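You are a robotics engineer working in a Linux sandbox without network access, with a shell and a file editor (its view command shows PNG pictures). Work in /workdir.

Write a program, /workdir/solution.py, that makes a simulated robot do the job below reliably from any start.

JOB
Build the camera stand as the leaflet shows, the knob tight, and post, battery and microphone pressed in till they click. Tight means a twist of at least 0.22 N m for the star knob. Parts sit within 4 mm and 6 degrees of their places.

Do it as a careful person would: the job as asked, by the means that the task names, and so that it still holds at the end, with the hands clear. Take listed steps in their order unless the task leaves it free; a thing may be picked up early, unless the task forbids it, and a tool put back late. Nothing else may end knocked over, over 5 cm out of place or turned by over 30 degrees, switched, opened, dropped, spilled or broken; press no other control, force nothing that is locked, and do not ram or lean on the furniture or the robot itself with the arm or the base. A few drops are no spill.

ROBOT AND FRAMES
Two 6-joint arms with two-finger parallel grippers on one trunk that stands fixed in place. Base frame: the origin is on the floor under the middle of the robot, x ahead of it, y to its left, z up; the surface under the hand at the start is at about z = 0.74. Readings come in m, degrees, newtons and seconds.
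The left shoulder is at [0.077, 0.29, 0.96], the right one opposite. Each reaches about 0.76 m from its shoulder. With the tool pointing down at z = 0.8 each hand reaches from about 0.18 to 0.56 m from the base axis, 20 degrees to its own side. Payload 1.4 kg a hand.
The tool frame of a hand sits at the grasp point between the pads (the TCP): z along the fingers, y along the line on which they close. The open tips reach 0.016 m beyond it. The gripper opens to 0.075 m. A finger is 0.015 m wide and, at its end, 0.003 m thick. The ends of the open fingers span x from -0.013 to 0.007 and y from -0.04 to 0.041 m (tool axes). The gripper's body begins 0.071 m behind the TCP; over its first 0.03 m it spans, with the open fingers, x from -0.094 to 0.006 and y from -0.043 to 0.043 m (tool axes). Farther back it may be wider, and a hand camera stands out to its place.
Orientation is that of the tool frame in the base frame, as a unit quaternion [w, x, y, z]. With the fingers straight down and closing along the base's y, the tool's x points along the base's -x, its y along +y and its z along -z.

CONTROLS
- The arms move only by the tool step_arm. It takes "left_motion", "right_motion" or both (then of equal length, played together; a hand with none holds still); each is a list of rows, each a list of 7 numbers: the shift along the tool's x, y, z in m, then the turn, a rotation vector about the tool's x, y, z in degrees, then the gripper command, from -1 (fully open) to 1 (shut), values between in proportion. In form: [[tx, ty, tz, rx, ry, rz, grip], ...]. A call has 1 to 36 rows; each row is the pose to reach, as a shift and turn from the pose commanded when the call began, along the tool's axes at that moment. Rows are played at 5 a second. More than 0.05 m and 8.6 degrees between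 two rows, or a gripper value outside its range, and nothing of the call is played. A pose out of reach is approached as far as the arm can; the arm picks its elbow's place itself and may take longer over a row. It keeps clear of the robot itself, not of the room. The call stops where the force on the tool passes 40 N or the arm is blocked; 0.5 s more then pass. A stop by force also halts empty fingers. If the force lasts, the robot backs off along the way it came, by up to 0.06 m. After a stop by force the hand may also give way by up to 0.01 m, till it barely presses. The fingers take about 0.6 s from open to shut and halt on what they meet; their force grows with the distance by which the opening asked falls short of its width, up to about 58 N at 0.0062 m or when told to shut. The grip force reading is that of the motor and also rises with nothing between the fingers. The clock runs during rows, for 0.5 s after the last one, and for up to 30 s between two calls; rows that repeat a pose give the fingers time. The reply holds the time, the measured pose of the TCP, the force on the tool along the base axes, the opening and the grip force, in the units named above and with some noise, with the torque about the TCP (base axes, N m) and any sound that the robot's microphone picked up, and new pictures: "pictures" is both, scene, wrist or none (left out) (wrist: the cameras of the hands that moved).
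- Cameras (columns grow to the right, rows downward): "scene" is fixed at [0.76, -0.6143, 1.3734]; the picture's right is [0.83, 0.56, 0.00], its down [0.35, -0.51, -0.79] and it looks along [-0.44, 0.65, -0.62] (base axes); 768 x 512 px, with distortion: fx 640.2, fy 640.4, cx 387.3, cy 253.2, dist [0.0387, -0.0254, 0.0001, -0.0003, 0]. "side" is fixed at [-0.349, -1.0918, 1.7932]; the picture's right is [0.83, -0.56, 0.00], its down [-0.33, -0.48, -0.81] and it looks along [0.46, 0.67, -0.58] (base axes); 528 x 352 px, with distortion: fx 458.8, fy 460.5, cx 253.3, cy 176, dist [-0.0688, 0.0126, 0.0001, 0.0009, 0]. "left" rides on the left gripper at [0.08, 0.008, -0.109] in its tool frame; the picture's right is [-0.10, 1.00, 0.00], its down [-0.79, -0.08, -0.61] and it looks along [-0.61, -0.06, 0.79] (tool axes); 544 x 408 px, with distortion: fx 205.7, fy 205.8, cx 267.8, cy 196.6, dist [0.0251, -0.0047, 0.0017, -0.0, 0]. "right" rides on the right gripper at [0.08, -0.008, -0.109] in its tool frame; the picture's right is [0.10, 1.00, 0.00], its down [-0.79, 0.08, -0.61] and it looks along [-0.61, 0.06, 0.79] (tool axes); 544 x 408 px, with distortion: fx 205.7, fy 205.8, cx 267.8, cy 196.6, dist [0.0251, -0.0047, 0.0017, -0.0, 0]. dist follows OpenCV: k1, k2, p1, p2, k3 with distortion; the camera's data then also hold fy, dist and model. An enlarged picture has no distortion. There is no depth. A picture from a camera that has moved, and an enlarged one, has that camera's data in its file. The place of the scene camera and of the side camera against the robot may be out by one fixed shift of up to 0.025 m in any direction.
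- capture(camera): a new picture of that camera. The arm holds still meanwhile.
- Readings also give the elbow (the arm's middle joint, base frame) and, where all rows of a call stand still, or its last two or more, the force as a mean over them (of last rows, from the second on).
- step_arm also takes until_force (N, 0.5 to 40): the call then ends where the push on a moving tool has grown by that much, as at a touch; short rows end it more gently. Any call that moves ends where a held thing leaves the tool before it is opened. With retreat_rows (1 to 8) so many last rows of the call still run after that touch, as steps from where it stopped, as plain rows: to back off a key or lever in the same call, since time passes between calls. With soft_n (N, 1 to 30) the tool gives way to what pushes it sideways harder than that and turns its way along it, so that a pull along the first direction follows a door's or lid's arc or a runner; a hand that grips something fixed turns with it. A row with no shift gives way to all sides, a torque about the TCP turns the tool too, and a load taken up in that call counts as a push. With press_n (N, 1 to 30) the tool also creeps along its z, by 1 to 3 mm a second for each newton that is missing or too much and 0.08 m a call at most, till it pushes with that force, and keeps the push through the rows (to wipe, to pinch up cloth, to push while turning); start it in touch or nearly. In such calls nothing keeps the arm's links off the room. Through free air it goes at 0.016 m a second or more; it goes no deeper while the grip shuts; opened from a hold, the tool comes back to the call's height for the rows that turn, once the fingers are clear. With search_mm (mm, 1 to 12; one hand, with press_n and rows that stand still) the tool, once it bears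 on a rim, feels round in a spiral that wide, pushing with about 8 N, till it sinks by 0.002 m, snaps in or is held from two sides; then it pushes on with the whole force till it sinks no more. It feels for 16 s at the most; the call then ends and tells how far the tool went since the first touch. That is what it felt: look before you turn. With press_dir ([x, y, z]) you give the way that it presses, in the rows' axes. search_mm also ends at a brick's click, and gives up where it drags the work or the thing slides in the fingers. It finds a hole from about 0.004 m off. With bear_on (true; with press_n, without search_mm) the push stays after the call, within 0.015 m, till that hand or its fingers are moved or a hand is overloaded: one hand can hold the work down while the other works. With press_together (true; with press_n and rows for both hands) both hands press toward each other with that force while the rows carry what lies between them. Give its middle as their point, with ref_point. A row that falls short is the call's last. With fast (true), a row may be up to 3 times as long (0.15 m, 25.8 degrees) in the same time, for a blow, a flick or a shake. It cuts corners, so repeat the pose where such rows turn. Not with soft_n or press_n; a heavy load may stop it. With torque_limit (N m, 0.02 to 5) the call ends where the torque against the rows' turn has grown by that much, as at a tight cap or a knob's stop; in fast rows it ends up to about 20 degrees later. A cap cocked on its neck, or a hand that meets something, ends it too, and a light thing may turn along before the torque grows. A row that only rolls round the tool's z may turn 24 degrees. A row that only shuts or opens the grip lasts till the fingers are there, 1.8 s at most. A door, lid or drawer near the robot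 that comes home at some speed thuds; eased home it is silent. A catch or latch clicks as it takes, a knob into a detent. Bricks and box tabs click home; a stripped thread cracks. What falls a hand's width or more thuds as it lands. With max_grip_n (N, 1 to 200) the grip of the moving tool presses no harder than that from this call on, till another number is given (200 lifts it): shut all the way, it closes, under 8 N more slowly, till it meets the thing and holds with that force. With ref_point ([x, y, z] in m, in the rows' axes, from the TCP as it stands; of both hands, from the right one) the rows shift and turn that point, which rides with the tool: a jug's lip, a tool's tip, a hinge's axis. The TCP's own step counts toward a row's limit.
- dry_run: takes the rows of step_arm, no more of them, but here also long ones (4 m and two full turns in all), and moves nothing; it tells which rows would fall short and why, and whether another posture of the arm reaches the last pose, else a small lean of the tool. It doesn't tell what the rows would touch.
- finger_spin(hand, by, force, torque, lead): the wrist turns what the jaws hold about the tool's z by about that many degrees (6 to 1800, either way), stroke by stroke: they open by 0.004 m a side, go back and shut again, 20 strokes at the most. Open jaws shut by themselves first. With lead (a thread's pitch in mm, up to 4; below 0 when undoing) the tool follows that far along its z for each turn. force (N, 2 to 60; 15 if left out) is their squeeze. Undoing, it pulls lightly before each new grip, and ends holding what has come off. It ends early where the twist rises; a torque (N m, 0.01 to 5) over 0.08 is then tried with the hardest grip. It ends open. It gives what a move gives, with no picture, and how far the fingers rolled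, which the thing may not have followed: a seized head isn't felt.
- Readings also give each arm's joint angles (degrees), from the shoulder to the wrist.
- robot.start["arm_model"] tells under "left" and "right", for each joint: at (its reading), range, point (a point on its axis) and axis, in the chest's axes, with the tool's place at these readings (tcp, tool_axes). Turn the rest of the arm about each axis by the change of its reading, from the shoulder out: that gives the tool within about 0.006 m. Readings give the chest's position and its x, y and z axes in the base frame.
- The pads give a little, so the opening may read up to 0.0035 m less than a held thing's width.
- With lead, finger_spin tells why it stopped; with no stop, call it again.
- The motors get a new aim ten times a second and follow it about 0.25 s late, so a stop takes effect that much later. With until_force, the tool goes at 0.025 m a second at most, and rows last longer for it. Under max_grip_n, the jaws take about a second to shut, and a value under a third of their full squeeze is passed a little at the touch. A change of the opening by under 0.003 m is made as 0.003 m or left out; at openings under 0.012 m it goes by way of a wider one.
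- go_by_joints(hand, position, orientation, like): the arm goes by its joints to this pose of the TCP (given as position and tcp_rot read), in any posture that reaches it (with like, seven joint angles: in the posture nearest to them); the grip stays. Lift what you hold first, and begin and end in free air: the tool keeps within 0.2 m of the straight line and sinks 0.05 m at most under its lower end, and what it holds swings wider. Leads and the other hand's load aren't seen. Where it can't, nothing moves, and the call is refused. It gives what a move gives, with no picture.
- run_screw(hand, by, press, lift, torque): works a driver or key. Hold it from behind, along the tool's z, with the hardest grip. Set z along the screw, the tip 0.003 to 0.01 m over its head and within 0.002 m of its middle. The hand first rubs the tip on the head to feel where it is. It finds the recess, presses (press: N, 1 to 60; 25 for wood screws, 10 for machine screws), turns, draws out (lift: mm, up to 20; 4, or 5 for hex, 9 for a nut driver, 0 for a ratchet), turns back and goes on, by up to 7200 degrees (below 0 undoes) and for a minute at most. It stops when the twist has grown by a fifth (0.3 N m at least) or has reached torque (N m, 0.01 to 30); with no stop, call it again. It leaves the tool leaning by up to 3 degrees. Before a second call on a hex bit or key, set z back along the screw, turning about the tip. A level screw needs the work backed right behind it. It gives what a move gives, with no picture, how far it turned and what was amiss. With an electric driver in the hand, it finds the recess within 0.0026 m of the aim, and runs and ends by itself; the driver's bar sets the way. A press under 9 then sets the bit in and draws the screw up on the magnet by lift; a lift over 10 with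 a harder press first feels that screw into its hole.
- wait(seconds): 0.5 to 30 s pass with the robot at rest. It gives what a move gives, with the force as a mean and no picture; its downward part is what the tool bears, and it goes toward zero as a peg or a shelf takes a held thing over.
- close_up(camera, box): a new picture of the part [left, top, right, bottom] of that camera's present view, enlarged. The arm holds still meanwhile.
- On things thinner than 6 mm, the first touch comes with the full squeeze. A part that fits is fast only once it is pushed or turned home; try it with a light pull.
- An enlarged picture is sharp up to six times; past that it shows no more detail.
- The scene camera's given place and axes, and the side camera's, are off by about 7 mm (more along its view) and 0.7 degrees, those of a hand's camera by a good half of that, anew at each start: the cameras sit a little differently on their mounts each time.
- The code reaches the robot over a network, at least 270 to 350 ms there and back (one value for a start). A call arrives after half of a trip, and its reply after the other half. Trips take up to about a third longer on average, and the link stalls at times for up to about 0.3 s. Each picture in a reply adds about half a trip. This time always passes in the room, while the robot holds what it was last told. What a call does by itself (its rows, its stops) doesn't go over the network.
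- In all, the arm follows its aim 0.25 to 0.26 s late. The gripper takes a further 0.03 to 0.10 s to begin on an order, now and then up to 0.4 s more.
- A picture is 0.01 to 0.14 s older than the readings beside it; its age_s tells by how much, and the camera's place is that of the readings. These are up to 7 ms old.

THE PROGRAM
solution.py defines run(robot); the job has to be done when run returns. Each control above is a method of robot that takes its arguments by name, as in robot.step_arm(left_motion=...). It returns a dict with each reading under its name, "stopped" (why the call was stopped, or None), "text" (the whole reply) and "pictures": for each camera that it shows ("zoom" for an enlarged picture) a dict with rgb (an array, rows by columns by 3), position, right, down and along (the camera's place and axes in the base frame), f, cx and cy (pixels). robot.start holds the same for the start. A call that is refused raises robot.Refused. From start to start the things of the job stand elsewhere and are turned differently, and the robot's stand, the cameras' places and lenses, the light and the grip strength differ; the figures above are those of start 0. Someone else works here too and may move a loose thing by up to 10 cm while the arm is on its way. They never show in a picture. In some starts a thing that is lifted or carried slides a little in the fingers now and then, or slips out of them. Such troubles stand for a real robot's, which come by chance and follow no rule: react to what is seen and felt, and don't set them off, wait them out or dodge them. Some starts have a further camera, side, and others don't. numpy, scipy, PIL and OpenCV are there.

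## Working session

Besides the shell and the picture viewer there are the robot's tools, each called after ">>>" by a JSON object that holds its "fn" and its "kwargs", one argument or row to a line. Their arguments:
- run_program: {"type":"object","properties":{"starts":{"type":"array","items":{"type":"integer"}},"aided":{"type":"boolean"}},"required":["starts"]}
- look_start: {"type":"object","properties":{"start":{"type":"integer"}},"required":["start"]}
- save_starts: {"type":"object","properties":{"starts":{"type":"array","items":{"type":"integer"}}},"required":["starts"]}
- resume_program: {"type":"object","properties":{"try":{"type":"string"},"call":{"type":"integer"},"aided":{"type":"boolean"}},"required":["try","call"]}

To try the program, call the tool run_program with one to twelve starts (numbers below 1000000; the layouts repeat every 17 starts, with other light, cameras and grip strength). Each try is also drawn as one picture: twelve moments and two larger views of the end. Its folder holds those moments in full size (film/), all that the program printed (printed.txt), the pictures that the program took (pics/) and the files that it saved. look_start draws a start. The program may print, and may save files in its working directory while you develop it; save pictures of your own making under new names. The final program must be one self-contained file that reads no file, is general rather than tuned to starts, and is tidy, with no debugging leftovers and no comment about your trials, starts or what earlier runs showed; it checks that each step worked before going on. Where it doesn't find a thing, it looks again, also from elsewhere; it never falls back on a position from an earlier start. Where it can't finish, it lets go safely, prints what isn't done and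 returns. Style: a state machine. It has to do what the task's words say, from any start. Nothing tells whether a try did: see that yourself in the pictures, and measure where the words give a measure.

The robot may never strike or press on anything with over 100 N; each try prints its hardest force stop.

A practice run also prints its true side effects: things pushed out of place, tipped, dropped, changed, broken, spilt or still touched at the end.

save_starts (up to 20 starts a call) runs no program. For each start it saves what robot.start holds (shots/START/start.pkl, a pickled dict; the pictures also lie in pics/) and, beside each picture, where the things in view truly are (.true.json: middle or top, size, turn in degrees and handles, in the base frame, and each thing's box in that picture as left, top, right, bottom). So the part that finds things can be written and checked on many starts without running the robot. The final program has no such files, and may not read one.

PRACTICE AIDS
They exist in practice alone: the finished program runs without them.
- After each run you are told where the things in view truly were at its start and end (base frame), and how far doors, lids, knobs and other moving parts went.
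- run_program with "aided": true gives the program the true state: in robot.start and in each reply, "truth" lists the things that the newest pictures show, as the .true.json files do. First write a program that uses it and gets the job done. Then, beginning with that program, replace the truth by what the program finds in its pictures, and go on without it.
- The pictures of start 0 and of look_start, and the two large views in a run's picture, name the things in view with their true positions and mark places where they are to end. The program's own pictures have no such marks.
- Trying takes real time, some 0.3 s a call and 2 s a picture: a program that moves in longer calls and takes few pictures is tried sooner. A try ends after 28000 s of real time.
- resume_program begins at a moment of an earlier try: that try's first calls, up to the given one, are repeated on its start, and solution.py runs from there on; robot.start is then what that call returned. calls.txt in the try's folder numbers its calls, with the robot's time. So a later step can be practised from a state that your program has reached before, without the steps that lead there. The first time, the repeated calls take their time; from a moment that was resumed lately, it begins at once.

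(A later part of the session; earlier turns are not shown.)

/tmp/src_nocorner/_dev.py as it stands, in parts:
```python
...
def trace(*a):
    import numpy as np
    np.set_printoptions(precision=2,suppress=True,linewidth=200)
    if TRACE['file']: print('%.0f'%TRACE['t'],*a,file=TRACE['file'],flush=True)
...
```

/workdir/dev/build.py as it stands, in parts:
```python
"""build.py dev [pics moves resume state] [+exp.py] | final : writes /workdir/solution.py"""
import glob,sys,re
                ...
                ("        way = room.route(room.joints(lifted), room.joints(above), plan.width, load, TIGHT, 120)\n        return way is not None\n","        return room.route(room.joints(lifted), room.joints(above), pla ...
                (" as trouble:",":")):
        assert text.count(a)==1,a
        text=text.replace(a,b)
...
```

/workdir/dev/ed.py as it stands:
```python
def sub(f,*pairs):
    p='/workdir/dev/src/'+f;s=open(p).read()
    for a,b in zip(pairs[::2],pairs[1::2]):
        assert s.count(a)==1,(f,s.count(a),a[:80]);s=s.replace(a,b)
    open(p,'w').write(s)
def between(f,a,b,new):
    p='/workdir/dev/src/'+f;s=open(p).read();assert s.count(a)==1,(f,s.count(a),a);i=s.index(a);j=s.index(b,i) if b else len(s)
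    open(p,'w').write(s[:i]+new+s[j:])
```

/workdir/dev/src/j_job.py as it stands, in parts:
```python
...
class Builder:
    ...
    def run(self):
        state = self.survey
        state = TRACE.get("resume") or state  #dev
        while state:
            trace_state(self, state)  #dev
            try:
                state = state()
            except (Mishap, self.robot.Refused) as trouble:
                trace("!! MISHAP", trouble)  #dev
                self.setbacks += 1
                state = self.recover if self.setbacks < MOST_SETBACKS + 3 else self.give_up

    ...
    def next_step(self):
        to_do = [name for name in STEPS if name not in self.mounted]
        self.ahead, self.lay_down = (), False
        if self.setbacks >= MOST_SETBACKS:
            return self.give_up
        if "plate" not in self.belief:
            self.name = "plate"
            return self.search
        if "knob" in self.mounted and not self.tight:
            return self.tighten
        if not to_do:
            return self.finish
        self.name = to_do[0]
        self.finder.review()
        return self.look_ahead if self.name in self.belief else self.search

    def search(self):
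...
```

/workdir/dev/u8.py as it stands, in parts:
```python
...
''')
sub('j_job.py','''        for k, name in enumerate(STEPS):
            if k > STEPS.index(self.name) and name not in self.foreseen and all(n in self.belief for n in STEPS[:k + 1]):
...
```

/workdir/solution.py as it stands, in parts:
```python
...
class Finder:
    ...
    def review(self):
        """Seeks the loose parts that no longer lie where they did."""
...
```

```bash
cd /workdir/dev; cat > /tmp/e2.py <<'EOF'
from ed import *
sub('j_job.py','''        self.name = to_do[0]
        self.finder.review()
''','''        self.finder.review()
        self.name = to_do[0] if "plate" in self.belief else "plate"
''','''                trace("!! MISHAP", trouble)  #dev
''','''                trace("!! MISHAP", trouble)  #dev
                print(f"Setback with the {self.name or 'survey'}: {trouble}")
''')
s=open('build.py').read()
s=s.replace(''',
                (" as trouble:",":")):''','):');open('build.py','w').write(s)
EOF
PYTHONPATH=. python3 /tmp/e2.py; python3 build.py final; python3 lint.py; cp -r src src_bak12; cp ../solution.py final_040.py; diff final_038.py final_040.py; grep -n -i -E "trace|#dev|open\(|pickle|trial|start [0-9]" ../solution.py
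```

```text
3067 lines
UNUSED local opening here
attrs never read set()
undefined set()
9c9
< from itertools import islice, product
---
> from itertools import islice, product, takewhile
1471a1472
> NUDGE_OPENING, RUN_UP = 3 * MM, 7 * MM
1607a1609,1613
>     def distances(self, points, but):
>         """How far each point is from the nearest thing."""
>         return np.min([shape.distance(apply(back, points))
>                        for name, (shape, back, _) in self.things.items() if name != but], 0)
> 
1814a1821,1831
> class Nudge(Plan):
>     """A push by a level shift, with the fingertips together; its grasp is the tool's pose behind the part."""
> 
>     def __init__(self, side, here, behind, push):
>         super().__init__(side, inv(here) @ behind, NUDGE_OPENING, 0.0, 0.0, None, shift(*push) @ here)
>         self.push = push
> 
>     def opening(self, here):
>         return self.width
> 
> 
1923a1941,1992
>     def nudge(self, name):
>         """A push that brings a loose, hemmed-in part into the open; None if there is no such push."""
>         here, rooms = self.belief.where(name), [self.room(side, (), True) for side in SIDE]
>         for push in self.pushes(name, rooms[0]) if self.belief.parent[name] is None else ():
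>             push = push + RUN_UP * unit(push)
>             tries = [(drawback + room.strain(T) + room.strain(shift(*push) @ T), room, T)
>                      for drawback, T in self.pushers(name, unit(push)) for room in rooms]
>             for cost, room, T in sorted(tries, key=lambda t: t[0]):
>                 along = (shift(*share * push) @ T for share in (0, 1, 0.33, 0.67))
>                 if (np.isfinite(cost)
>                         and all(np.isfinite(room.close_quarters(name, S, NUDGE_OPENING, NUDGE_OPENING, LIFT, MM))
>                                 for S in along)
>                         and self.reaches(room, room.way_out(T, NUDGE_OPENING), NUDGE_OPENING)):
>                     return Nudge(room.side, here, T, push)
>         return None
> 
>     def pushes(self, name, room):
>         """The shifts that give a part more room round and above it, one for each direction; the best first."""
>         part, here, free = PARTS[name], self.belief.where(name), self.ground.free()
>         skin, centre = apply(here, part.skin), apply(here, part.shape.centre)
>         column = np.vstack([skin[::2] + height * Z for height in (0, 0, 0.05, 0.1)])
>         axis = here[:3, np.argmin(np.abs(here[2, :3]) - 0.3 * Z)]
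>         least, found = min(room.distances(skin, name).min(), 0) - MM, []
> 
>         def merit(push):
>             return np.minimum(room.distances(column + push, name), 0.02).mean() - 0.02 * norm(push)
> 
>         for angle in np.arange(24) * 15 * DEG:
>             open_way = takewhile(lambda push: room.distances(skin + push, name).min() > least - 0.1 * norm(push),
>                                  np.arange(0.01, 0.065, 0.01)[:, None] * (rz(angle) @ unit(axis * [1, 1, 0])))
>             found.append(max((push for push in open_way if self.ground.carries((centre + push)[None], free)),
>                              key=merit, default=np.zeros(3)))
>         return sorted((push for push in found if merit(push) > merit(0 * push) + MM / 4), key=merit, reverse=True)
> 
>     def pushers(self, name, direction):
>         """Tool poses with the fingertips just behind a part, about in line with its middle; each with a drawback."""
>         shape, here = PARTS[name].shape, self.belief.where(name)
>         floor = max(TABLE, apply(here, shape.corners)[:, 2].min())
>         backs = np.arange(2 * shape.radius + 0.03, 0, -2 * MM)[:, None] * direction
>         for turn, tilt in product(np.arange(8) * np.pi / 4, np.radians([0, 15, 30, 45])):
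>             T = downward(apply(here, shape.centre), np.arctan2(direction[1], direction[0]) + turn, tilt)
>             balls = placed_balls(T, finger_points(NUDGE_OPENING))
>             heights = balls[:, 2] - (balls[:, 2] - balls[:, 3]).min()
>             middle = np.r_[(T[:3, 3] - balls[heights < 8 * MM, :3].mean(0))[:2],
>                            floor + 3 * MM + (heights - balls[:, 2])[0]]
>             for aside in np.array([0, -3, 3, -6, 6]) * MM:
>                 for step in middle + aside * np.cross(Z, direction) - backs:
>                     gaps = shape.distance(apply(inv(here), balls[:, :3] + step)) - balls[:, 3]
>                     if gaps.min() < RUN_UP:
>                         yield 40 * heights[gaps.argmin()] + abs(np.sin(2 * turn)) + 100 * abs(aside), shift(*step) @ T
>                         break
> 
1948a2018,2022
>     @staticmethod
>     def reaches(room, T, opening):
>         """Whether there is a way for the empty hand from its perch to this pose."""
>         return room.route(PERCHES[room.side][0], room.joints(T), opening, None, TIGHT, 120) is not None
> 
1952c2026
<         before, lifted, above, _ = room.joints(np.array(self.stations(name, plan, room)))
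---
>         before, lifted, above, _ = self.stations(name, plan, room)
1954,1955c2028
<             opening = plan.opening(self.belief.where(name))
<             if room.route(PERCHES[plan.side][0], before, opening, None, TIGHT, 120) is None:
---
>             if not self.reaches(room, before, plan.opening(self.belief.where(name))):
1959c2032
<         return room.route(lifted, above, plan.width, load, TIGHT, 120) is not None
---
>         return room.route(room.joints(lifted), room.joints(above), plan.width, load, TIGHT, 120) is not None
2487c2560,2561
<             except (Mishap, self.robot.Refused):
---
>             except (Mishap, self.robot.Refused) as trouble:
>                 print(f"Setback with the {self.name or 'survey'}: {trouble}")
2584d2657
<         self.name = to_do[0]
2585a2659
>         self.name = to_do[0] if "plate" in self.belief else "plate"
2613a2688
>         self.plan = self.plan or self.planner.nudge(name)
2653c2728
<                 return self.grasp
---
>                 return self.push if isinstance(plan, Nudge) else self.grasp
2654a2730,2741
> 
>     def push(self):
>         """Pushes a hemmed-in part into the open, and looks where it has got to."""
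>         name, side, belief, push = self.name, self.side, self.belief, self.plan.push
>         belief.value[name] = self.plan.spot
>         belief.forget(name)
>         self.setbacks += 1
>         self.hands.line(side, shift(*push) @ belief.where(side), 0.08)
>         self.hands.line(side, shift(*RUN_UP * (Z - unit(push))) @ belief.where(side), 0.2)
>         self.arms.back_off(side)
>         self.finder.search(name, True)
>         return self.next_step
99:    return np.arccos(np.clip((np.trace(T[:3, :3]) - 1) / 2, -1, 1))
```

>>> {"fn": "run_program", "kwargs": {
  "starts": [155,156,157,158,159,160,161,162,163,164,165,166]
}}

```text
start 155: the program ran to its end; ended at 945 s after 431 calls; force stops 0; side effects: none; picture: runs/040_start155/film.png
truly, at the start (base frame, m): stand plate middle [0.473, -0.063, 0.76], turned 87.0 degrees; ring lamp middle [0.635, -0.046, 0.75], turned 78.0 degrees; square spacer middle [0.436, 0.076, 0.754], turned -163.0 degrees; camera arm middle [0.337, -0.071, 0.75], turned -81.0 degrees; video camera middle [0.456, -0.253, 0.78], turned -174.0 degrees; square post middle [0.508, 0.164, 0.838], turned -96.0 degrees; star knob middle [0.72, 0.243, 0.753], turned 37.0 degrees; camera battery middle [0.333, 0.07, 0.75], turned -144.0 degrees; microphone middle [0.672, 0.138, 0.75], turned 176.0 degrees; post block middle [0.475, 0.167, 0.757], turned -96.0 degrees; swap box lid flap middle [0.49, -0.348, 0.741], turned to 0.0 degrees (shut 90.0, open 0.0); swap box left lid wing middle [0.374, -0.451, 0.741], turned to 0.0 degrees (shut 90.0, open 0.0); swap box lid middle [0.49, -0.454, 0.741], turned to 0.0 degrees (shut 90.0, open 0.0)
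truly, at the end (base frame, m): stand plate middle [0.473, -0.063, 0.76], turned 87.0 degrees; ring lamp middle [0.472, -0.068, 0.862], turned 87.0 degrees; square spacer middle [0.468, -0.138, 0.886], turned 177.0 degrees; camera arm middle [0.472, -0.074, 0.91], turned 87.0 degrees; video camera middle [0.474, -0.027, 0.922], turned 87.0 degrees; square post middle [0.468, -0.138, 0.842], turned 177.0 degrees; star knob middle [0.468, -0.138, 0.933], turned -97.0 degrees; camera battery middle [0.474, -0.027, 0.966], turned -93.0 degrees; microphone middle [0.427, 0.018, 0.802], turned 140.0 degrees; post block middle [0.474, 0.167, 0.757], turned -96.0 degrees; swap box left lid wing middle [0.374, -0.451, 0.741], turned to 0.0 degrees (shut 90.0, open 0.0); swap box lid flap middle [0.49, -0.348, 0.741], turned to 0.0 degrees (shut 90.0, open 0.0); swap box lid middle [0.49, -0.454, 0.741], turned to 0.0 degrees (shut 90.0, open 0.0); swap box left back ear middle [0.364, -0.566, 0.741], turned to 0.0 degrees (shut 90.0, open 0.0)
truly, parts that move: swap box lid flap turns from 90 (shut) to 0 (open) degrees: 0 at the start, 0 to 0 on the way, 0 at the end; swap box left lid wing turns from 90 (shut) to 0 (open) degrees: 0 at the start, 0 to 0 on the way, 0 at the end; swap box lid turns from 90 (shut) to 0 (open) degrees: 0 at the start, 0 to 0 on the way, 0 at the end; swap box left back ear turns from 90 (shut) to 0 (open) degrees: 0 at the start, 0 to 0 on the way, 0 at the end; swap box right lid wing turns from 90 (shut) to 0 (open) degrees: 0 at the start, 0 to 0 on the way, 0 at the end; swap box back wall turns from 90 (shut) to 0 (open) degrees: -0 at the start, -0 to -0 on the way, -0 at the end; swap box right back ear turns from 90 (shut) to 0 (open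) degrees: 0 at the start, 0 to 0 on the way, 0 at the end

start 156: the program ran to its end; ended at 925 s after 395 calls; force stops 0; side effects: none; picture: runs/040_start156/film.png
truly, at the start (base frame, m): stand plate middle [0.466, -0.078, 0.76], turned -89.0 degrees; ring lamp middle [0.648, -0.224, 0.75], turned -105.0 degrees; square spacer middle [0.506, 0.31, 0.754], turned -74.0 degrees; camera arm middle [0.326, -0.105, 0.75], turned -89.0 degrees; video camera middle [0.43, -0.336, 0.78], turned -89.0 degrees; square post middle [0.601, 0.118, 0.838], turned -83.0 degrees; star knob middle [0.53, 0.218, 0.753], turned 156.0 degrees; camera battery middle [0.605, 0.007, 0.75], turned -4.0 degrees; microphone middle [0.304, 0.176, 0.75], turned 156.0 degrees; post block middle [0.569, 0.114, 0.757], turned -83.0 degrees; swap box lid flap middle [0.49, -0.398, 0.741], turned to 0.0 degrees (shut 90.0, open 0.0); swap box left lid wing middle [0.374, -0.501, 0.741], turned to 0.0 degrees (shut 90.0, open 0.0)
truly, at the end (base frame, m): stand plate middle [0.466, -0.078, 0.76], turned -89.0 degrees; ring lamp middle [0.466, -0.073, 0.862], turned -89.0 degrees; square spacer middle [0.465, -0.003, 0.886], turned -89.0 degrees; camera arm middle [0.466, -0.066, 0.91], turned -89.0 degrees; video camera middle [0.465, -0.112, 0.922], turned -89.0 degrees; square post middle [0.465, -0.003, 0.842], turned -89.0 degrees; star knob middle [0.465, -0.003, 0.933], turned 25.0 degrees; camera battery middle [0.465, -0.112, 0.966], turned -89.0 degrees; microphone middle [0.517, -0.155, 0.802], turned -79.0 degrees; swap box lid flap middle [0.49, -0.398, 0.741], turned to 0.0 degrees (shut 90.0, open 0.0); swap box left lid wing middle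 [0.374, -0.501, 0.741], turned to 0.0 degrees (shut 90.0, open 0.0); post block middle [0.568, 0.114, 0.757], turned -83.0 degrees; swap box lid middle [0.49, -0.504, 0.741], turned to 0.0 degrees (shut 90.0, open 0.0)
truly, parts that move: swap box lid flap turns from 90 (shut) to 0 (open) degrees: 0 at the start, 0 to 0 on the way, 0 at the end; swap box left lid wing turns from 90 (shut) to 0 (open) degrees: 0 at the start, 0 to 0 on the way, 0 at the end; swap box lid turns from 90 (shut) to 0 (open) degrees: 0 at the start, 0 to 0 on the way, 0 at the end; swap box right lid wing turns from 90 (shut) to 0 (open) degrees: 0 at the start, 0 to 0 on the way, 0 at the end; swap box left back ear turns from 90 (shut) to 0 (open) degrees: 0 at the start, 0 to 0 on the way, 0 at the end; swap box back wall turns from 90 (shut) to 0 (open) degrees: -0 at the start, -0 to -0 on the way, -0 at the end; swap box right back ear turns from 90 (shut) to 0 (open) degrees: 0 at the start, 0 to 0 on the way, 0 at the end

start 157: the program ran to its end; ended at 1096 s after 513 calls; force stops 0; side effects: none; picture: runs/040_start157/film.png
truly, at the start (base frame, m): stand plate middle [0.402, -0.168, 0.76], turned 77.0 degrees; ring lamp middle [0.592, -0.033, 0.75], turned -76.0 degrees; square spacer middle [0.465, 0.12, 0.754], turned -59.0 degrees; camera arm middle [0.373, 0.301, 0.75], turned 15.0 degrees; video camera middle [0.561, -0.214, 0.78], turned -92.0 degrees; square post middle [0.556, 0.211, 0.838], turned -90.0 degrees; star knob middle [0.56, 0.137, 0.753], turned 65.0 degrees; camera battery middle [0.31, 0.033, 0.75], turned -74.0 degrees; microphone middle [0.563, 0.279, 0.75], turned 130.0 degrees; swap box lid flap middle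 [0.44, -0.348, 0.741], turned to 0.0 degrees (shut 90.0, open 0.0); post block middle [0.523, 0.211, 0.757], turned -90.0 degrees; swap box left lid wing middle [0.324, -0.451, 0.741], turned to 0.0 degrees (shut 90.0, open 0.0); swap box lid middle [0.44, -0.454, 0.741], turned to 0.0 degrees (shut 90.0, open 0.0); swap box right lid wing middle [0.556, -0.451, 0.741], turned to 0.0 degrees (shut 90.0, open 0.0)
truly, at the end (base frame, m): stand plate middle [0.402, -0.168, 0.76], turned 77.0 degrees; ring lamp middle [0.401, -0.173, 0.862], turned 77.0 degrees; square spacer middle [0.385, -0.242, 0.886], turned -103.0 degrees; camera arm middle [0.399, -0.18, 0.91], turned 77.0 degrees; video camera middle [0.409, -0.134, 0.922], turned 77.0 degrees; square post middle [0.385, -0.242, 0.842], turned 167.0 degrees; star knob middle [0.385, -0.241, 0.933], turned -109.0 degrees; camera battery middle [0.409, -0.134, 0.966], turned -104.0 degrees; microphone middle [0.371, -0.081, 0.802], turned 97.0 degrees; swap box lid flap middle [0.44, -0.348, 0.741], turned to 0.0 degrees (shut 90.0, open 0.0); swap box left lid wing middle [0.324, -0.451, 0.741], turned to 0.0 degrees (shut 90.0, open 0.0); post block middle [0.52, 0.212, 0.757], turned -90.0 degrees; swap box lid middle [0.44, -0.454, 0.741], turned to 0.0 degrees (shut 90.0, open 0.0); swap box left back ear middle [0.314, -0.566, 0.741], turned to 0.0 degrees (shut 90.0, open 0.0); swap box right lid wing middle [0.556, -0.451, 0.741], turned to 0.0 degrees (shut 90.0, open 0.0); swap box back wall middle [0.44, -0.565, 0.741], turned to -0.0 degrees (shut 90.0, open 0.0)
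truly, parts that move: swap box lid flap turns from 90 (shut) to 0 (open) degrees: 0 at the start, 0 to 0 on the way, 0 at the end; swap box left lid wing turns from 90 (shut) to 0 (open) degrees: 0 at the start, 0 to 0 on the way, 0 at the end; swap box lid turns from 90 (shut) to 0 (open) degrees: 0 at the start, 0 to 0 on the way, 0 at the end; swap box right lid wing turns from 90 (shut) to 0 (open) degrees: 0 at the start, 0 to 0 on the way, 0 at the end; swap box left back ear turns from 90 (shut) to 0 (open) degrees: 0 at the start, 0 to 0 on the way, 0 at the end; swap box back wall turns from 90 (shut) to 0 (open) degrees: -0 at the start, -0 to -0 on the way, -0 at the end; swap box right back ear turns from 90 (shut) to 0 (open) degrees: 0 at the start, 0 to 0 on the way, 0 at the end

start 158: the program ran to its end; ended at 1042 s after 470 calls; force stops 0; side effects: none; picture: runs/040_start158/film.png
truly, at the start (base frame, m): stand plate middle [0.482, 0.038, 0.76], turned -95.0 degrees; ring lamp middle [0.636, 0.009, 0.75], turned -95.0 degrees; square spacer middle [0.678, 0.173, 0.754], turned 165.0 degrees; camera arm middle [0.334, 0.051, 0.75], turned 110.0 degrees; video camera middle [0.558, -0.199, 0.78], turned 152.0 degrees; square post middle [0.592, 0.191, 0.838], turned -88.0 degrees; star knob middle [0.426, 0.184, 0.753], turned 169.0 degrees; camera battery middle [0.437, -0.156, 0.75], turned 126.0 degrees; microphone middle [0.548, 0.235, 0.75], turned 72.0 degrees; swap box left lid wing middle [0.374, -0.401, 0.741], turned to 0.0 degrees (shut 90.0, open 0.0); swap box left back ear middle [0.364, -0.516, 0.741], turned to 0.0 degrees (shut 90.0, open 0.0); swap box lid middle [0.49, -0.404, 0.741],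 turned to 0.0 degrees (shut 90.0, open 0.0); post block middle [0.56, 0.19, 0.757], turned -88.0 degrees; swap box left side middle [0.364, -0.632, 0.741], turned to 0.0 degrees (shut 90.0, open 0.0); swap box back wall middle [0.49, -0.515, 0.741], turned to -0.0 degrees (shut 90.0, open 0.0); swap box lid flap middle [0.49, -0.298, 0.741], turned to 0.0 degrees (shut 90.0, open 0.0)
truly, at the end (base frame, m): stand plate middle [0.482, 0.038, 0.76], turned -95.0 degrees; ring lamp middle [0.483, 0.042, 0.862], turned -95.0 degrees; square spacer middle [0.49, 0.112, 0.886], turned 175.0 degrees; camera arm middle [0.484, 0.049, 0.91], turned -95.0 degrees; video camera middle [0.479, 0.003, 0.922], turned -95.0 degrees; square post middle [0.489, 0.112, 0.842], turned -95.0 degrees; star knob middle [0.489, 0.112, 0.933], turned 79.0 degrees; camera battery middle [0.479, 0.003, 0.966], turned 85.0 degrees; microphone middle [0.525, -0.045, 0.802], turned -71.0 degrees; swap box left lid wing middle [0.374, -0.401, 0.741], turned to 0.0 degrees (shut 90.0, open 0.0); swap box lid flap middle [0.49, -0.298, 0.741], turned to 0.0 degrees (shut 90.0, open 0.0); swap box lid middle [0.49, -0.404, 0.741], turned to 0.0 degrees (shut 90.0, open 0.0); post block middle [0.559, 0.19, 0.757], turned -88.0 degrees; swap box left back ear middle [0.364, -0.516, 0.741], turned to 0.0 degrees (shut 90.0, open 0.0); swap box back wall middle [0.49, -0.515, 0.741], turned to -0.0 degrees (shut 90.0, open 0.0)
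truly, parts that move: swap box left lid wing turns from 90 (shut) to 0 (open) degrees: 0 at the start, 0 to 0 on the way, 0 at the end; swap box left back ear turns from 90 (shut) to 0 (open) degrees: 0 at the start, 0 to 0 on the way, 0 at the end; swap box lid turns from 90 (shut) to 0 (open) degrees: 0 at the start, 0 to 0 on the way, 0 at the end; swap box left side turns from 90 (shut) to 0 (open) degrees: 0 at the start, 0 to 0 on the way, 0 at the end; swap box back wall turns from 90 (shut) to 0 (open) degrees: -0 at the start, -0 to -0 on the way, -0 at the end; swap box lid flap turns from 90 (shut) to 0 (open) degrees: 0 at the start, 0 to 0 on the way, 0 at the end; swap box right lid wing turns from 90 (shut) to 0 (open) degrees: 0 at the start, 0 to 0 on the way, 0 at the end; swap box right back ear turns from 90 (shut) to 0 (open) degrees: 0 at the start, 0 to 0 on the way, 0 at the end

start 159: the program ran to its end; ended at 1003 s after 476 calls; force stops 0; side effects: none; picture: runs/040_start159/film.png
truly, at the start (base frame, m): stand plate middle [0.386, 0.012, 0.76], turned -85.0 degrees; ring lamp middle [0.548, 0.002, 0.75], turned -83.0 degrees; square spacer middle [0.249, 0.205, 0.754], turned -58.0 degrees; camera arm middle [0.247, -0.092, 0.75], turned -80.0 degrees; video camera middle [0.408, -0.192, 0.78], turned -119.0 degrees; square post middle [0.529, 0.218, 0.838], turned -91.0 degrees; star knob middle [0.58, 0.32, 0.753], turned 129.0 degrees; camera battery middle [0.515, -0.151, 0.75], turned -57.0 degrees; microphone middle [0.501, 0.161, 0.75], turned 50.0 degrees; post block middle [0.497, 0.219, 0.757], turned -91.0 degrees; swap box lid flap middle [0.39, -0.348, 0.741], turned to 0.0 degrees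 (shut 90.0, open 0.0)
truly, at the end (base frame, m): stand plate middle [0.386, 0.012, 0.76], turned -85.0 degrees; ring lamp middle [0.385, 0.016, 0.862], turned -85.0 degrees; square spacer middle [0.38, 0.087, 0.886], turned -86.0 degrees; camera arm middle [0.385, 0.023, 0.91], turned -86.0 degrees; video camera middle [0.388, -0.023, 0.922], turned -86.0 degrees; square post middle [0.38, 0.087, 0.842], turned -85.0 degrees; star knob middle [0.38, 0.086, 0.933], turned -28.0 degrees; camera battery middle [0.388, -0.023, 0.966], turned -86.0 degrees; microphone middle [0.443, -0.062, 0.802], turned 75.0 degrees; swap box lid flap middle [0.39, -0.348, 0.741], turned to 0.0 degrees (shut 90.0, open 0.0); swap box left lid wing middle [0.274, -0.451, 0.741], turned to 0.0 degrees (shut 90.0, open 0.0); post block middle [0.497, 0.219, 0.757], turned -91.0 degrees; swap box lid middle [0.39, -0.454, 0.741], turned to 0.0 degrees (shut 90.0, open 0.0); swap box right lid wing middle [0.506, -0.451, 0.741], turned to 0.0 degrees (shut 90.0, open 0.0); swap box left back ear middle [0.264, -0.566, 0.741], turned to 0.0 degrees (shut 90.0, open 0.0); swap box back wall middle [0.39, -0.565, 0.741], turned to -0.0 degrees (shut 90.0, open 0.0)
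truly, parts that move: swap box lid flap turns from 90 (shut) to 0 (open) degrees: 0 at the start, 0 to 0 on the way, 0 at the end; swap box left lid wing turns from 90 (shut) to 0 (open) degrees: 0 at the start, 0 to 0 on the way, 0 at the end; swap box lid turns from 90 (shut) to 0 (open) degrees: 0 at the start, 0 to 0 on the way, 0 at the end; swap box right lid wing turns from 90 (shut) to 0 (open) degrees: 0 at the start, 0 to 0 on the way, 0 at the end; swap box left back ear turns from 90 (shut) to 0 (open) degrees: 0 at the start, 0 to 0 on the way, 0 at the end; swap box back wall turns from 90 (shut) to 0 (open) degrees: -0 at the start, -0 to -0 on the way, -0 at the end; swap box right back ear turns from 90 (shut) to 0 (open) degrees: 0 at the start, 0 to 0 on the way, 0 at the end

start 160: the program ran to its end; ended at 1144 s after 497 calls; force stops 0; side effects: none; picture: runs/040_start160/film.png
truly, at the start (base frame, m): stand plate middle [0.4, -0.036, 0.76], turned 91.0 degrees; ring lamp middle [0.628, -0.124, 0.75], turned 98.0 degrees; square spacer middle [0.534, 0.292, 0.754], turned 143.0 degrees; camera arm middle [0.361, 0.193, 0.75], turned 114.0 degrees; video camera middle [0.552, -0.285, 0.78], turned -163.0 degrees; square post middle [0.547, 0.167, 0.838], turned -93.0 degrees; star knob middle [0.541, 0.033, 0.753], turned 121.0 degrees; camera battery middle [0.351, -0.24, 0.75], turned -169.0 degrees; microphone middle [0.535, -0.101, 0.75], turned 63.0 degrees; post block middle [0.514, 0.168, 0.757], turned -93.0 degrees; swap box lid flap middle [0.49, -0.398, 0.741], turned to 0.0 degrees (shut 90.0, open 0.0); swap box left lid wing middle [0.374, -0.501, 0.741], turned to 0.0 degrees (shut 90.0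, open 0.0)
truly, at the end (base frame, m): stand plate middle [0.4, -0.036, 0.76], turned 91.0 degrees; ring lamp middle [0.4, -0.04, 0.862], turned 91.0 degrees; square spacer middle [0.402, -0.111, 0.886], turned 1.0 degrees; camera arm middle [0.4, -0.047, 0.91], turned 91.0 degrees; video camera middle [0.4, -0.001, 0.922], turned 91.0 degrees; square post middle [0.402, -0.111, 0.842], turned -179.0 degrees; star knob middle [0.402, -0.111, 0.933], turned -36.0 degrees; camera battery middle [0.4, -0.001, 0.966], turned -89.0 degrees; microphone middle [0.348, 0.041, 0.802], turned 143.0 degrees; post block middle [0.514, 0.168, 0.757], turned -93.0 degrees; swap box lid flap middle [0.49, -0.398, 0.741], turned to 0.0 degrees (shut 90.0, open 0.0); swap box left lid wing middle [0.374, -0.501, 0.741], turned to 0.0 degrees (shut 90.0, open 0.0); swap box lid middle [0.49, -0.504, 0.741], turned to 0.0 degrees (shut 90.0, open 0.0)
truly, parts that move: swap box lid flap turns from 90 (shut) to 0 (open) degrees: 0 at the start, 0 to 0 on the way, 0 at the end; swap box left lid wing turns from 90 (shut) to 0 (open) degrees: 0 at the start, 0 to 0 on the way, 0 at the end; swap box lid turns from 90 (shut) to 0 (open) degrees: 0 at the start, 0 to 0 on the way, 0 at the end; swap box right lid wing turns from 90 (shut) to 0 (open) degrees: 0 at the start, 0 to 0 on the way, 0 at the end; swap box right back ear turns from 90 (shut) to 0 (open) degrees: 0 at the start, 0 to 0 on the way, 0 at the end; swap box back wall turns from 90 (shut) to 0 (open) degrees: -0 at the start, -0 to -0 on the way, -0 at the end; swap box left back ear turns from 90 (shut) to 0 (open) degrees: 0 at the start, 0 to 0 on the way, 0 at the end
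Setback with the camera: the fingers did not close on the camera as planned

start 161: the program ran to its end; ended at 1171 s after 523 calls; force stops 0; side effects: none; picture: runs/040_start161/film.png
truly, at the start (base frame, m): stand plate middle [0.484, -0.058, 0.76], turned -96.0 degrees; ring lamp middle [0.649, -0.116, 0.75], turned -97.0 degrees; square spacer middle [0.653, 0.065, 0.754], turned 127.0 degrees; camera arm middle [0.345, 0.01, 0.75], turned -85.0 degrees; video camera middle [0.415, -0.328, 0.78], turned 7.0 degrees; square post middle [0.612, 0.153, 0.838], turned -76.0 degrees; star knob middle [0.334, 0.239, 0.753], turned -6.0 degrees; camera battery middle [0.346, -0.15, 0.75], turned -16.0 degrees; microphone middle [0.51, 0.178, 0.75], turned 59.0 degrees; swap box lid flap middle [0.49, -0.398, 0.741], turned to 0.0 degrees (shut 90.0, open 0.0); post block middle [0.58, 0.145, 0.757], turned -76.0 degrees; swap box left lid wing middle [0.374, -0.501, 0.741], turned to 0.0 degrees (shut 90.0, open 0.0)
truly, at the end (base frame, m): stand plate middle [0.484, -0.058, 0.76], turned -96.0 degrees; ring lamp middle [0.483, -0.053, 0.862], turned -97.0 degrees; square spacer middle [0.492, 0.016, 0.886], turned 173.0 degrees; camera arm middle [0.484, -0.047, 0.91], turned -97.0 degrees; video camera middle [0.478, -0.093, 0.922], turned -97.0 degrees; square post middle [0.492, 0.016, 0.842], turned -7.0 degrees; star knob middle [0.492, 0.016, 0.933], turned -106.0 degrees; camera battery middle [0.478, -0.093, 0.966], turned -97.0 degrees; microphone middle [0.525, -0.141, 0.802], turned -56.0 degrees; swap box lid flap middle [0.49, -0.398, 0.741], turned to 0.0 degrees (shut 90.0, open 0.0); swap box left lid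 wing middle [0.374, -0.501, 0.741], turned to 0.0 degrees (shut 90.0, open 0.0); post block middle [0.577, 0.146, 0.757], turned -77.0 degrees; swap box lid middle [0.49, -0.504, 0.741], turned to 0.0 degrees (shut 90.0, open 0.0)
truly, parts that move: swap box lid flap turns from 90 (shut) to 0 (open) degrees: 0 at the start, 0 to 0 on the way, 0 at the end; swap box left lid wing turns from 90 (shut) to 0 (open) degrees: 0 at the start, 0 to 0 on the way, 0 at the end; swap box lid turns from 90 (shut) to 0 (open) degrees: 0 at the start, 0 to 0 on the way, 0 at the end; swap box right lid wing turns from 90 (shut) to 0 (open) degrees: 0 at the start, 0 to 0 on the way, 0 at the end; swap box back wall turns from 90 (shut) to 0 (open) degrees: -0 at the start, -0 to -0 on the way, -0 at the end; swap box left back ear turns from 90 (shut) to 0 (open) degrees: 0 at the start, 0 to 0 on the way, 0 at the end; swap box right back ear turns from 90 (shut) to 0 (open) degrees: 0 at the start, 0 to 0 on the way, 0 at the end
Setback with the post: the post is not over its seat
Setback with the post: the post is not over its seat
Setback with the post: the post is not over its seat
Setback with the post: the post is not over its seat
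Setback with the post: the post is not over its seat
Setback with the lamp: the lamp is not where it was
Setback with the knob: out of reach

start 162: the program ran to its end; ended at 1130 s after 511 calls; force stops 0; side effects: none; picture: runs/040_start162/film.png
truly, at the start (base frame, m): stand plate middle [0.48, 0.025, 0.76], turned -90.0 degrees; ring lamp middle [0.641, 0.094, 0.75], turned -94.0 degrees; square spacer middle [0.539, 0.183, 0.754], turned 177.0 degrees; camera arm middle [0.339, 0.015, 0.75], turned 75.0 degrees; video camera middle [0.332, -0.135, 0.78], turned -71.0 degrees; square post middle [0.626, 0.302, 0.838], turned -68.0 degrees; star knob middle [0.32, 0.145, 0.753], turned -179.0 degrees; camera battery middle [0.38, -0.239, 0.75], turned 87.0 degrees; microphone middle [0.615, 0.252, 0.75], turned 89.0 degrees; post block middle [0.596, 0.29, 0.757], turned -68.0 degrees; swap box lid flap middle [0.49, -0.298, 0.741], turned to 0.0 degrees (shut 90.0, open 0.0); swap box left lid wing middle [0.374, -0.401, 0.741], turned to 0.0 degrees (shut 90.0, open 0.0)
truly, at the end (base frame, m): stand plate middle [0.48, 0.025, 0.76], turned -90.0 degrees; ring lamp middle [0.48, 0.03, 0.862], turned -90.0 degrees; square spacer middle [0.48, 0.1, 0.886], turned 180.0 degrees; camera arm middle [0.48, 0.037, 0.91], turned -91.0 degrees; video camera middle [0.479, -0.009, 0.922], turned -92.0 degrees; square post middle [0.48, 0.1, 0.842], turned -90.0 degrees; star knob middle [0.48, 0.1, 0.933], turned 25.0 degrees; camera battery middle [0.479, -0.009, 0.966], turned 88.0 degrees; microphone middle [0.53, -0.053, 0.802], turned -82.0 degrees; swap box left lid wing middle [0.374, -0.401, 0.741], turned to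 0.0 degrees (shut 90.0, open 0.0); swap box lid flap middle [0.49, -0.298, 0.741], turned to 0.0 degrees (shut 90.0, open 0.0); swap box lid middle [0.49, -0.404, 0.741], turned to 0.0 degrees (shut 90.0, open 0.0); swap box left back ear middle [0.364, -0.516, 0.741], turned to 0.0 degrees (shut 90.0, open 0.0); post block middle [0.596, 0.29, 0.757], turned -68.0 degrees; swap box back wall middle [0.49, -0.515, 0.741], turned to -0.0 degrees (shut 90.0, open 0.0)
truly, parts that move: swap box lid flap turns from 90 (shut) to 0 (open) degrees: 0 at the start, 0 to 0 on the way, 0 at the end; swap box left lid wing turns from 90 (shut) to 0 (open) degrees: 0 at the start, 0 to 0 on the way, 0 at the end; swap box lid turns from 90 (shut) to 0 (open) degrees: 0 at the start, 0 to 0 on the way, 0 at the end; swap box left back ear turns from 90 (shut) to 0 (open) degrees: 0 at the start, 0 to 0 on the way, 0 at the end; swap box back wall turns from 90 (shut) to 0 (open) degrees: -0 at the start, -0 to -0 on the way, -0 at the end; swap box right lid wing turns from 90 (shut) to 0 (open) degrees: 0 at the start, 0 to 0 on the way, 0 at the end; swap box right back ear turns from 90 (shut) to 0 (open) degrees: 0 at the start, 0 to 0 on the way, 0 at the end
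Setback with the camera: stopped in row 6 (right hand): the held thing left the tool; the commanded pose is now the measured one

start 163: the program ran to its end; ended at 889 s after 405 calls; force stops 0; side effects: none; picture: runs/040_start163/film.png
truly, at the start (base frame, m): stand plate middle [0.384, -0.107, 0.76], turned -84.0 degrees; ring lamp middle [0.534, -0.083, 0.75], turned -88.0 degrees; square spacer middle [0.414, 0.186, 0.754], turned 139.0 degrees; camera arm middle [0.247, -0.094, 0.75], turned -98.0 degrees; video camera middle [0.469, -0.307, 0.78], turned 96.0 degrees; square post middle [0.475, 0.094, 0.838], turned -79.0 degrees; star knob middle [0.235, 0.254, 0.753], turned 136.0 degrees; camera battery middle [0.33, -0.313, 0.75], turned 138.0 degrees; microphone middle [0.253, 0.058, 0.75], turned 122.0 degrees; post block middle [0.443, 0.088, 0.757], turned -79.0 degrees; swap box lid flap middle [0.39, -0.398, 0.741], turned to 0.0 degrees (shut 90.0, open 0.0)
truly, at the end (base frame, m): stand plate middle [0.384, -0.107, 0.76], turned -84.0 degrees; ring lamp middle [0.383, -0.103, 0.862], turned -85.0 degrees; square spacer middle [0.377, -0.033, 0.886], turned 95.0 degrees; camera arm middle [0.382, -0.096, 0.91], turned -85.0 degrees; video camera middle [0.386, -0.143, 0.922], turned -85.0 degrees; square post middle [0.376, -0.033, 0.842], turned -175.0 degrees; star knob middle [0.376, -0.033, 0.933], turned 89.0 degrees; camera battery middle [0.386, -0.143, 0.966], turned 95.0 degrees; microphone middle [0.441, -0.18, 0.802], turned -111.0 degrees; swap box lid flap middle [0.39, -0.398, 0.741], turned to 0.0 degrees (shut 90.0, open 0.0); post block middle [0.443, 0.088, 0.757], turned -79.0 degrees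; swap box left lid wing middle [0.274, -0.501, 0.741], turned to 0.0 degrees (shut 90.0, open 0.0); swap box lid middle [0.39, -0.504, 0.741], turned to 0.0 degrees (shut 90.0, open 0.0); swap box right lid wing middle [0.506, -0.501, 0.741], turned to 0.0 degrees (shut 90.0, open 0.0)
truly, parts that move: swap box lid flap turns from 90 (shut) to 0 (open) degrees: 0 at the start, 0 to 0 on the way, 0 at the end; swap box left lid wing turns from 90 (shut) to 0 (open) degrees: 0 at the start, 0 to 0 on the way, 0 at the end; swap box lid turns from 90 (shut) to 0 (open) degrees: 0 at the start, 0 to 0 on the way, 0 at the end; swap box right lid wing turns from 90 (shut) to 0 (open) degrees: 0 at the start, 0 to 0 on the way, 0 at the end; swap box back wall turns from 90 (shut) to 0 (open) degrees: -0 at the start, -0 to -0 on the way, -0 at the end; swap box right back ear turns from 90 (shut) to 0 (open) degrees: 0 at the start, 0 to 0 on the way, 0 at the end; swap box left back ear turns from 90 (shut) to 0 (open) degrees: 0 at the start, 0 to 0 on the way, 0 at the end

start 164: the program ran to its end; ended at 2091 s after 1048 calls; force stops 0; side effects: none; picture: runs/040_start164/film.png
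truly, at the start (base frame, m): stand plate middle [0.469, -0.15, 0.76], turned 95.0 degrees; ring lamp middle [0.622, -0.069, 0.75], turned -84.0 degrees; square spacer middle [0.437, 0.265, 0.754], turned 50.0 degrees; camera arm middle [0.328, -0.011, 0.75], turned 75.0 degrees; video camera middle [0.56, -0.309, 0.78], turned -46.0 degrees; square post middle [0.507, 0.107, 0.838], turned -62.0 degrees; star knob middle [0.514, 0.271, 0.753], turned -90.0 degrees; camera battery middle [0.332, -0.274, 0.75], turned 81.0 degrees; microphone middle [0.54, 0.067, 0.75], turned 125.0 degrees; post block middle [0.478, 0.092, 0.757], turned -62.0 degrees; swap box lid flap middle [0.49, -0.398, 0.741], turned to 0.0 degrees (shut 90.0, open 0.0); swap box left lid wing middle [0.374, -0.501, 0.741], turned to 0.0 degrees (shut 90.0, open 0.0)
truly, at the end (base frame, m): stand plate middle [0.469, -0.15, 0.76], turned 95.0 degrees; ring lamp middle [0.469, -0.155, 0.862], turned 95.0 degrees; square spacer middle [0.476, -0.225, 0.886], turned 5.0 degrees; camera arm middle [0.47, -0.161, 0.91], turned 95.0 degrees; video camera middle [0.313, -0.333, 0.768], turned 46.0 degrees; square post middle [0.476, -0.225, 0.842], turned -85.0 degrees; star knob middle [0.476, -0.225, 0.933], turned 87.0 degrees; camera battery middle [0.332, -0.267, 0.75], turned 85.0 degrees; microphone middle [0.54, 0.067, 0.75], turned 125.0 degrees; post block middle [0.477, 0.091, 0.757], turned -62.0 degrees; swap box lid flap middle [0.49, -0.398, 0.741], turned to 0.0 degrees (shut 90.0, open 0.0); swap box left lid wing middle [0.374, -0.501, 0.741], turned to 0.0 degrees (shut 90.0, open 0.0); swap box lid middle [0.49, -0.504, 0.741], turned to 0.0 degrees (shut 90.0, open 0.0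)
truly, parts that move: swap box lid flap turns from 90 (shut) to 0 (open) degrees: 0 at the start, 0 to 0 on the way, 0 at the end; swap box left lid wing turns from 90 (shut) to 0 (open) degrees: 0 at the start, 0 to 0 on the way, 0 at the end; swap box lid turns from 90 (shut) to 0 (open) degrees: 0 at the start, 0 to 0 on the way, 0 at the end; swap box right lid wing turns from 90 (shut) to 0 (open) degrees: 0 at the start, 0 to 0 on the way, 0 at the end; swap box back wall turns from 90 (shut) to 0 (open) degrees: -0 at the start, -0 to -0 on the way, -0 at the end; swap box left back ear turns from 90 (shut) to 0 (open) degrees: 0 at the start, 0 to 0 on the way, 0 at the end; swap box right back ear turns from 90 (shut) to 0 (open) degrees: 0 at the start, 0 to 0 on the way, 0 at the end
Setback with the camera: the fingers did not close on the camera as planned
Setback with the camera: stopped in row 6 (right hand): the held thing left the tool; the commanded pose is now the measured one
Setback with the camera: the camera is not where it was
Setback with the camera: no way to take the camera
Setback with the camera: no way to take the camera
Setback with the camera: no way to take the camera
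Setback with the camera: no way to take the camera
Not done: the camera is not mounted, the battery is not mounted, the microphone is not mounted

start 165: the program ran to its end; ended at 1106 s after 506 calls; force stops 0; side effects: none; picture: runs/040_start165/film.png
truly, at the start (base frame, m): stand plate middle [0.483, -0.112, 0.76], turned -94.0 degrees; ring lamp middle [0.629, -0.106, 0.75], turned -85.0 degrees; square spacer middle [0.41, 0.206, 0.754], turned -160.0 degrees; camera arm middle [0.335, 0.073, 0.75], turned -75.0 degrees; video camera middle [0.349, -0.293, 0.78], turned 119.0 degrees; square post middle [0.51, 0.084, 0.838], turned -67.0 degrees; star knob middle [0.315, -0.168, 0.753], turned 88.0 degrees; camera battery middle [0.486, -0.264, 0.75], turned 110.0 degrees; microphone middle [0.546, 0.137, 0.75], turned 64.0 degrees; post block middle [0.48, 0.071, 0.757], turned -67.0 degrees; swap box lid flap middle [0.49, -0.398, 0.741], turned to 0.0 degrees (shut 90.0, open 0.0); swap box left lid wing middle [0.374, -0.501, 0.741], turned to 0.0 degrees (shut 90.0, open 0.0)
truly, at the end (base frame, m): stand plate middle [0.483, -0.112, 0.76], turned -94.0 degrees; ring lamp middle [0.483, -0.107, 0.862], turned -95.0 degrees; square spacer middle [0.489, -0.037, 0.886], turned 175.0 degrees; camera arm middle [0.483, -0.1, 0.91], turned -95.0 degrees; video camera middle [0.479, -0.147, 0.922], turned -95.0 degrees; square post middle [0.489, -0.037, 0.842], turned -5.0 degrees; star knob middle [0.489, -0.037, 0.933], turned -43.0 degrees; camera battery middle [0.479, -0.147, 0.966], turned 85.0 degrees; microphone middle [0.527, -0.193, 0.802], turned -102.0 degrees; post block middle [0.48, 0.071, 0.757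], turned -67.0 degrees; swap box lid flap middle [0.49, -0.398, 0.741], turned to 0.0 degrees (shut 90.0, open 0.0); swap box left lid wing middle [0.374, -0.501, 0.741], turned to 0.0 degrees (shut 90.0, open 0.0); swap box lid middle [0.49, -0.504, 0.741], turned to 0.0 degrees (shut 90.0, open 0.0)
truly, parts that move: swap box lid flap turns from 90 (shut) to 0 (open) degrees: 0 at the start, 0 to 0 on the way, 0 at the end; swap box left lid wing turns from 90 (shut) to 0 (open) degrees: 0 at the start, 0 to 0 on the way, 0 at the end; swap box lid turns from 90 (shut) to 0 (open) degrees: 0 at the start, 0 to 0 on the way, 0 at the end; swap box right lid wing turns from 90 (shut) to 0 (open) degrees: 0 at the start, 0 to 0 on the way, 0 at the end; swap box left back ear turns from 90 (shut) to 0 (open) degrees: 0 at the start, 0 to 0 on the way, 0 at the end; swap box back wall turns from 90 (shut) to 0 (open) degrees: -0 at the start, -0 to -0 on the way, -0 at the end; swap box right back ear turns from 90 (shut) to 0 (open) degrees: 0 at the start, 0 to 0 on the way, 0 at the end
Setback with the camera: the camera has slid in the fingers
Setback with the camera: the camera has slid in the fingers
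Setback with the battery: the battery is not where it was

start 166: the program ran to its end; ended at 1189 s after 549 calls; force stops 0; side effects: none; picture: runs/040_start166/film.png
truly, at the start (base frame, m): stand plate middle [0.441, -0.02, 0.76], turned -91.0 degrees; ring lamp middle [0.607, -0.011, 0.75], turned 91.0 degrees; square spacer middle [0.338, 0.148, 0.754], turned 166.0 degrees; camera arm middle [0.303, -0.089, 0.75], turned -72.0 degrees; video camera middle [0.537, -0.192, 0.78], turned -25.0 degrees; square post middle [0.619, 0.199, 0.838], turned -98.0 degrees; star knob middle [0.375, 0.221, 0.753], turned -31.0 degrees; camera battery middle [0.283, -0.213, 0.75], turned 91.0 degrees; microphone middle [0.541, 0.17, 0.75], turned 97.0 degrees; post block middle [0.587, 0.204, 0.757], turned -98.0 degrees; swap box lid flap middle [0.44, -0.348, 0.741], turned to 0.0 degrees (shut 90.0, open 0.0)
truly, at the end (base frame, m): stand plate middle [0.441, -0.02, 0.76], turned -91.0 degrees; ring lamp middle [0.441, -0.016, 0.862], turned -92.0 degrees; square spacer middle [0.443, 0.055, 0.886], turned 178.0 degrees; camera arm middle [0.441, -0.009, 0.91], turned -92.0 degrees; video camera middle [0.44, -0.056, 0.922], turned -92.0 degrees; square post middle [0.443, 0.055, 0.842], turned -92.0 degrees; star knob middle [0.443, 0.055, 0.933], turned -159.0 degrees; camera battery middle [0.44, -0.056, 0.966], turned 88.0 degrees; microphone middle [0.49, -0.099, 0.802], turned -85.0 degrees; swap box lid flap middle [0.44, -0.348, 0.741], turned to 0.0 degrees (shut 90.0, open 0.0); swap box left lid wing middle [0.324, -0.451, 0.741], turned to 0.0 degrees (shut 90.0, open 0.0); swap box lid middle [0.44, -0.454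, 0.741], turned to 0.0 degrees (shut 90.0, open 0.0); post block middle [0.586, 0.204, 0.757], turned -98.0 degrees; swap box left back ear middle [0.314, -0.566, 0.741], turned to 0.0 degrees (shut 90.0, open 0.0); swap box right lid wing middle [0.556, -0.451, 0.741], turned to 0.0 degrees (shut 90.0, open 0.0)
truly, parts that move: swap box lid flap turns from 90 (shut) to 0 (open) degrees: 0 at the start, 0 to 0 on the way, 0 at the end; swap box left lid wing turns from 90 (shut) to 0 (open) degrees: 0 at the start, 0 to 0 on the way, 0 at the end; swap box lid turns from 90 (shut) to 0 (open) degrees: 0 at the start, 0 to 0 on the way, 0 at the end; swap box left back ear turns from 90 (shut) to 0 (open) degrees: 0 at the start, 0 to 0 on the way, 0 at the end; swap box right lid wing turns from 90 (shut) to 0 (open) degrees: 0 at the start, 0 to 0 on the way, 0 at the end; swap box back wall turns from 90 (shut) to 0 (open) degrees: -0 at the start, -0 to -0 on the way, -0 at the end; swap box right back ear turns from 90 (shut) to 0 (open) degrees: 0 at the start, 0 to 0 on the way, 0 at the end
Setback with the microphone: the microphone is not where it was
```

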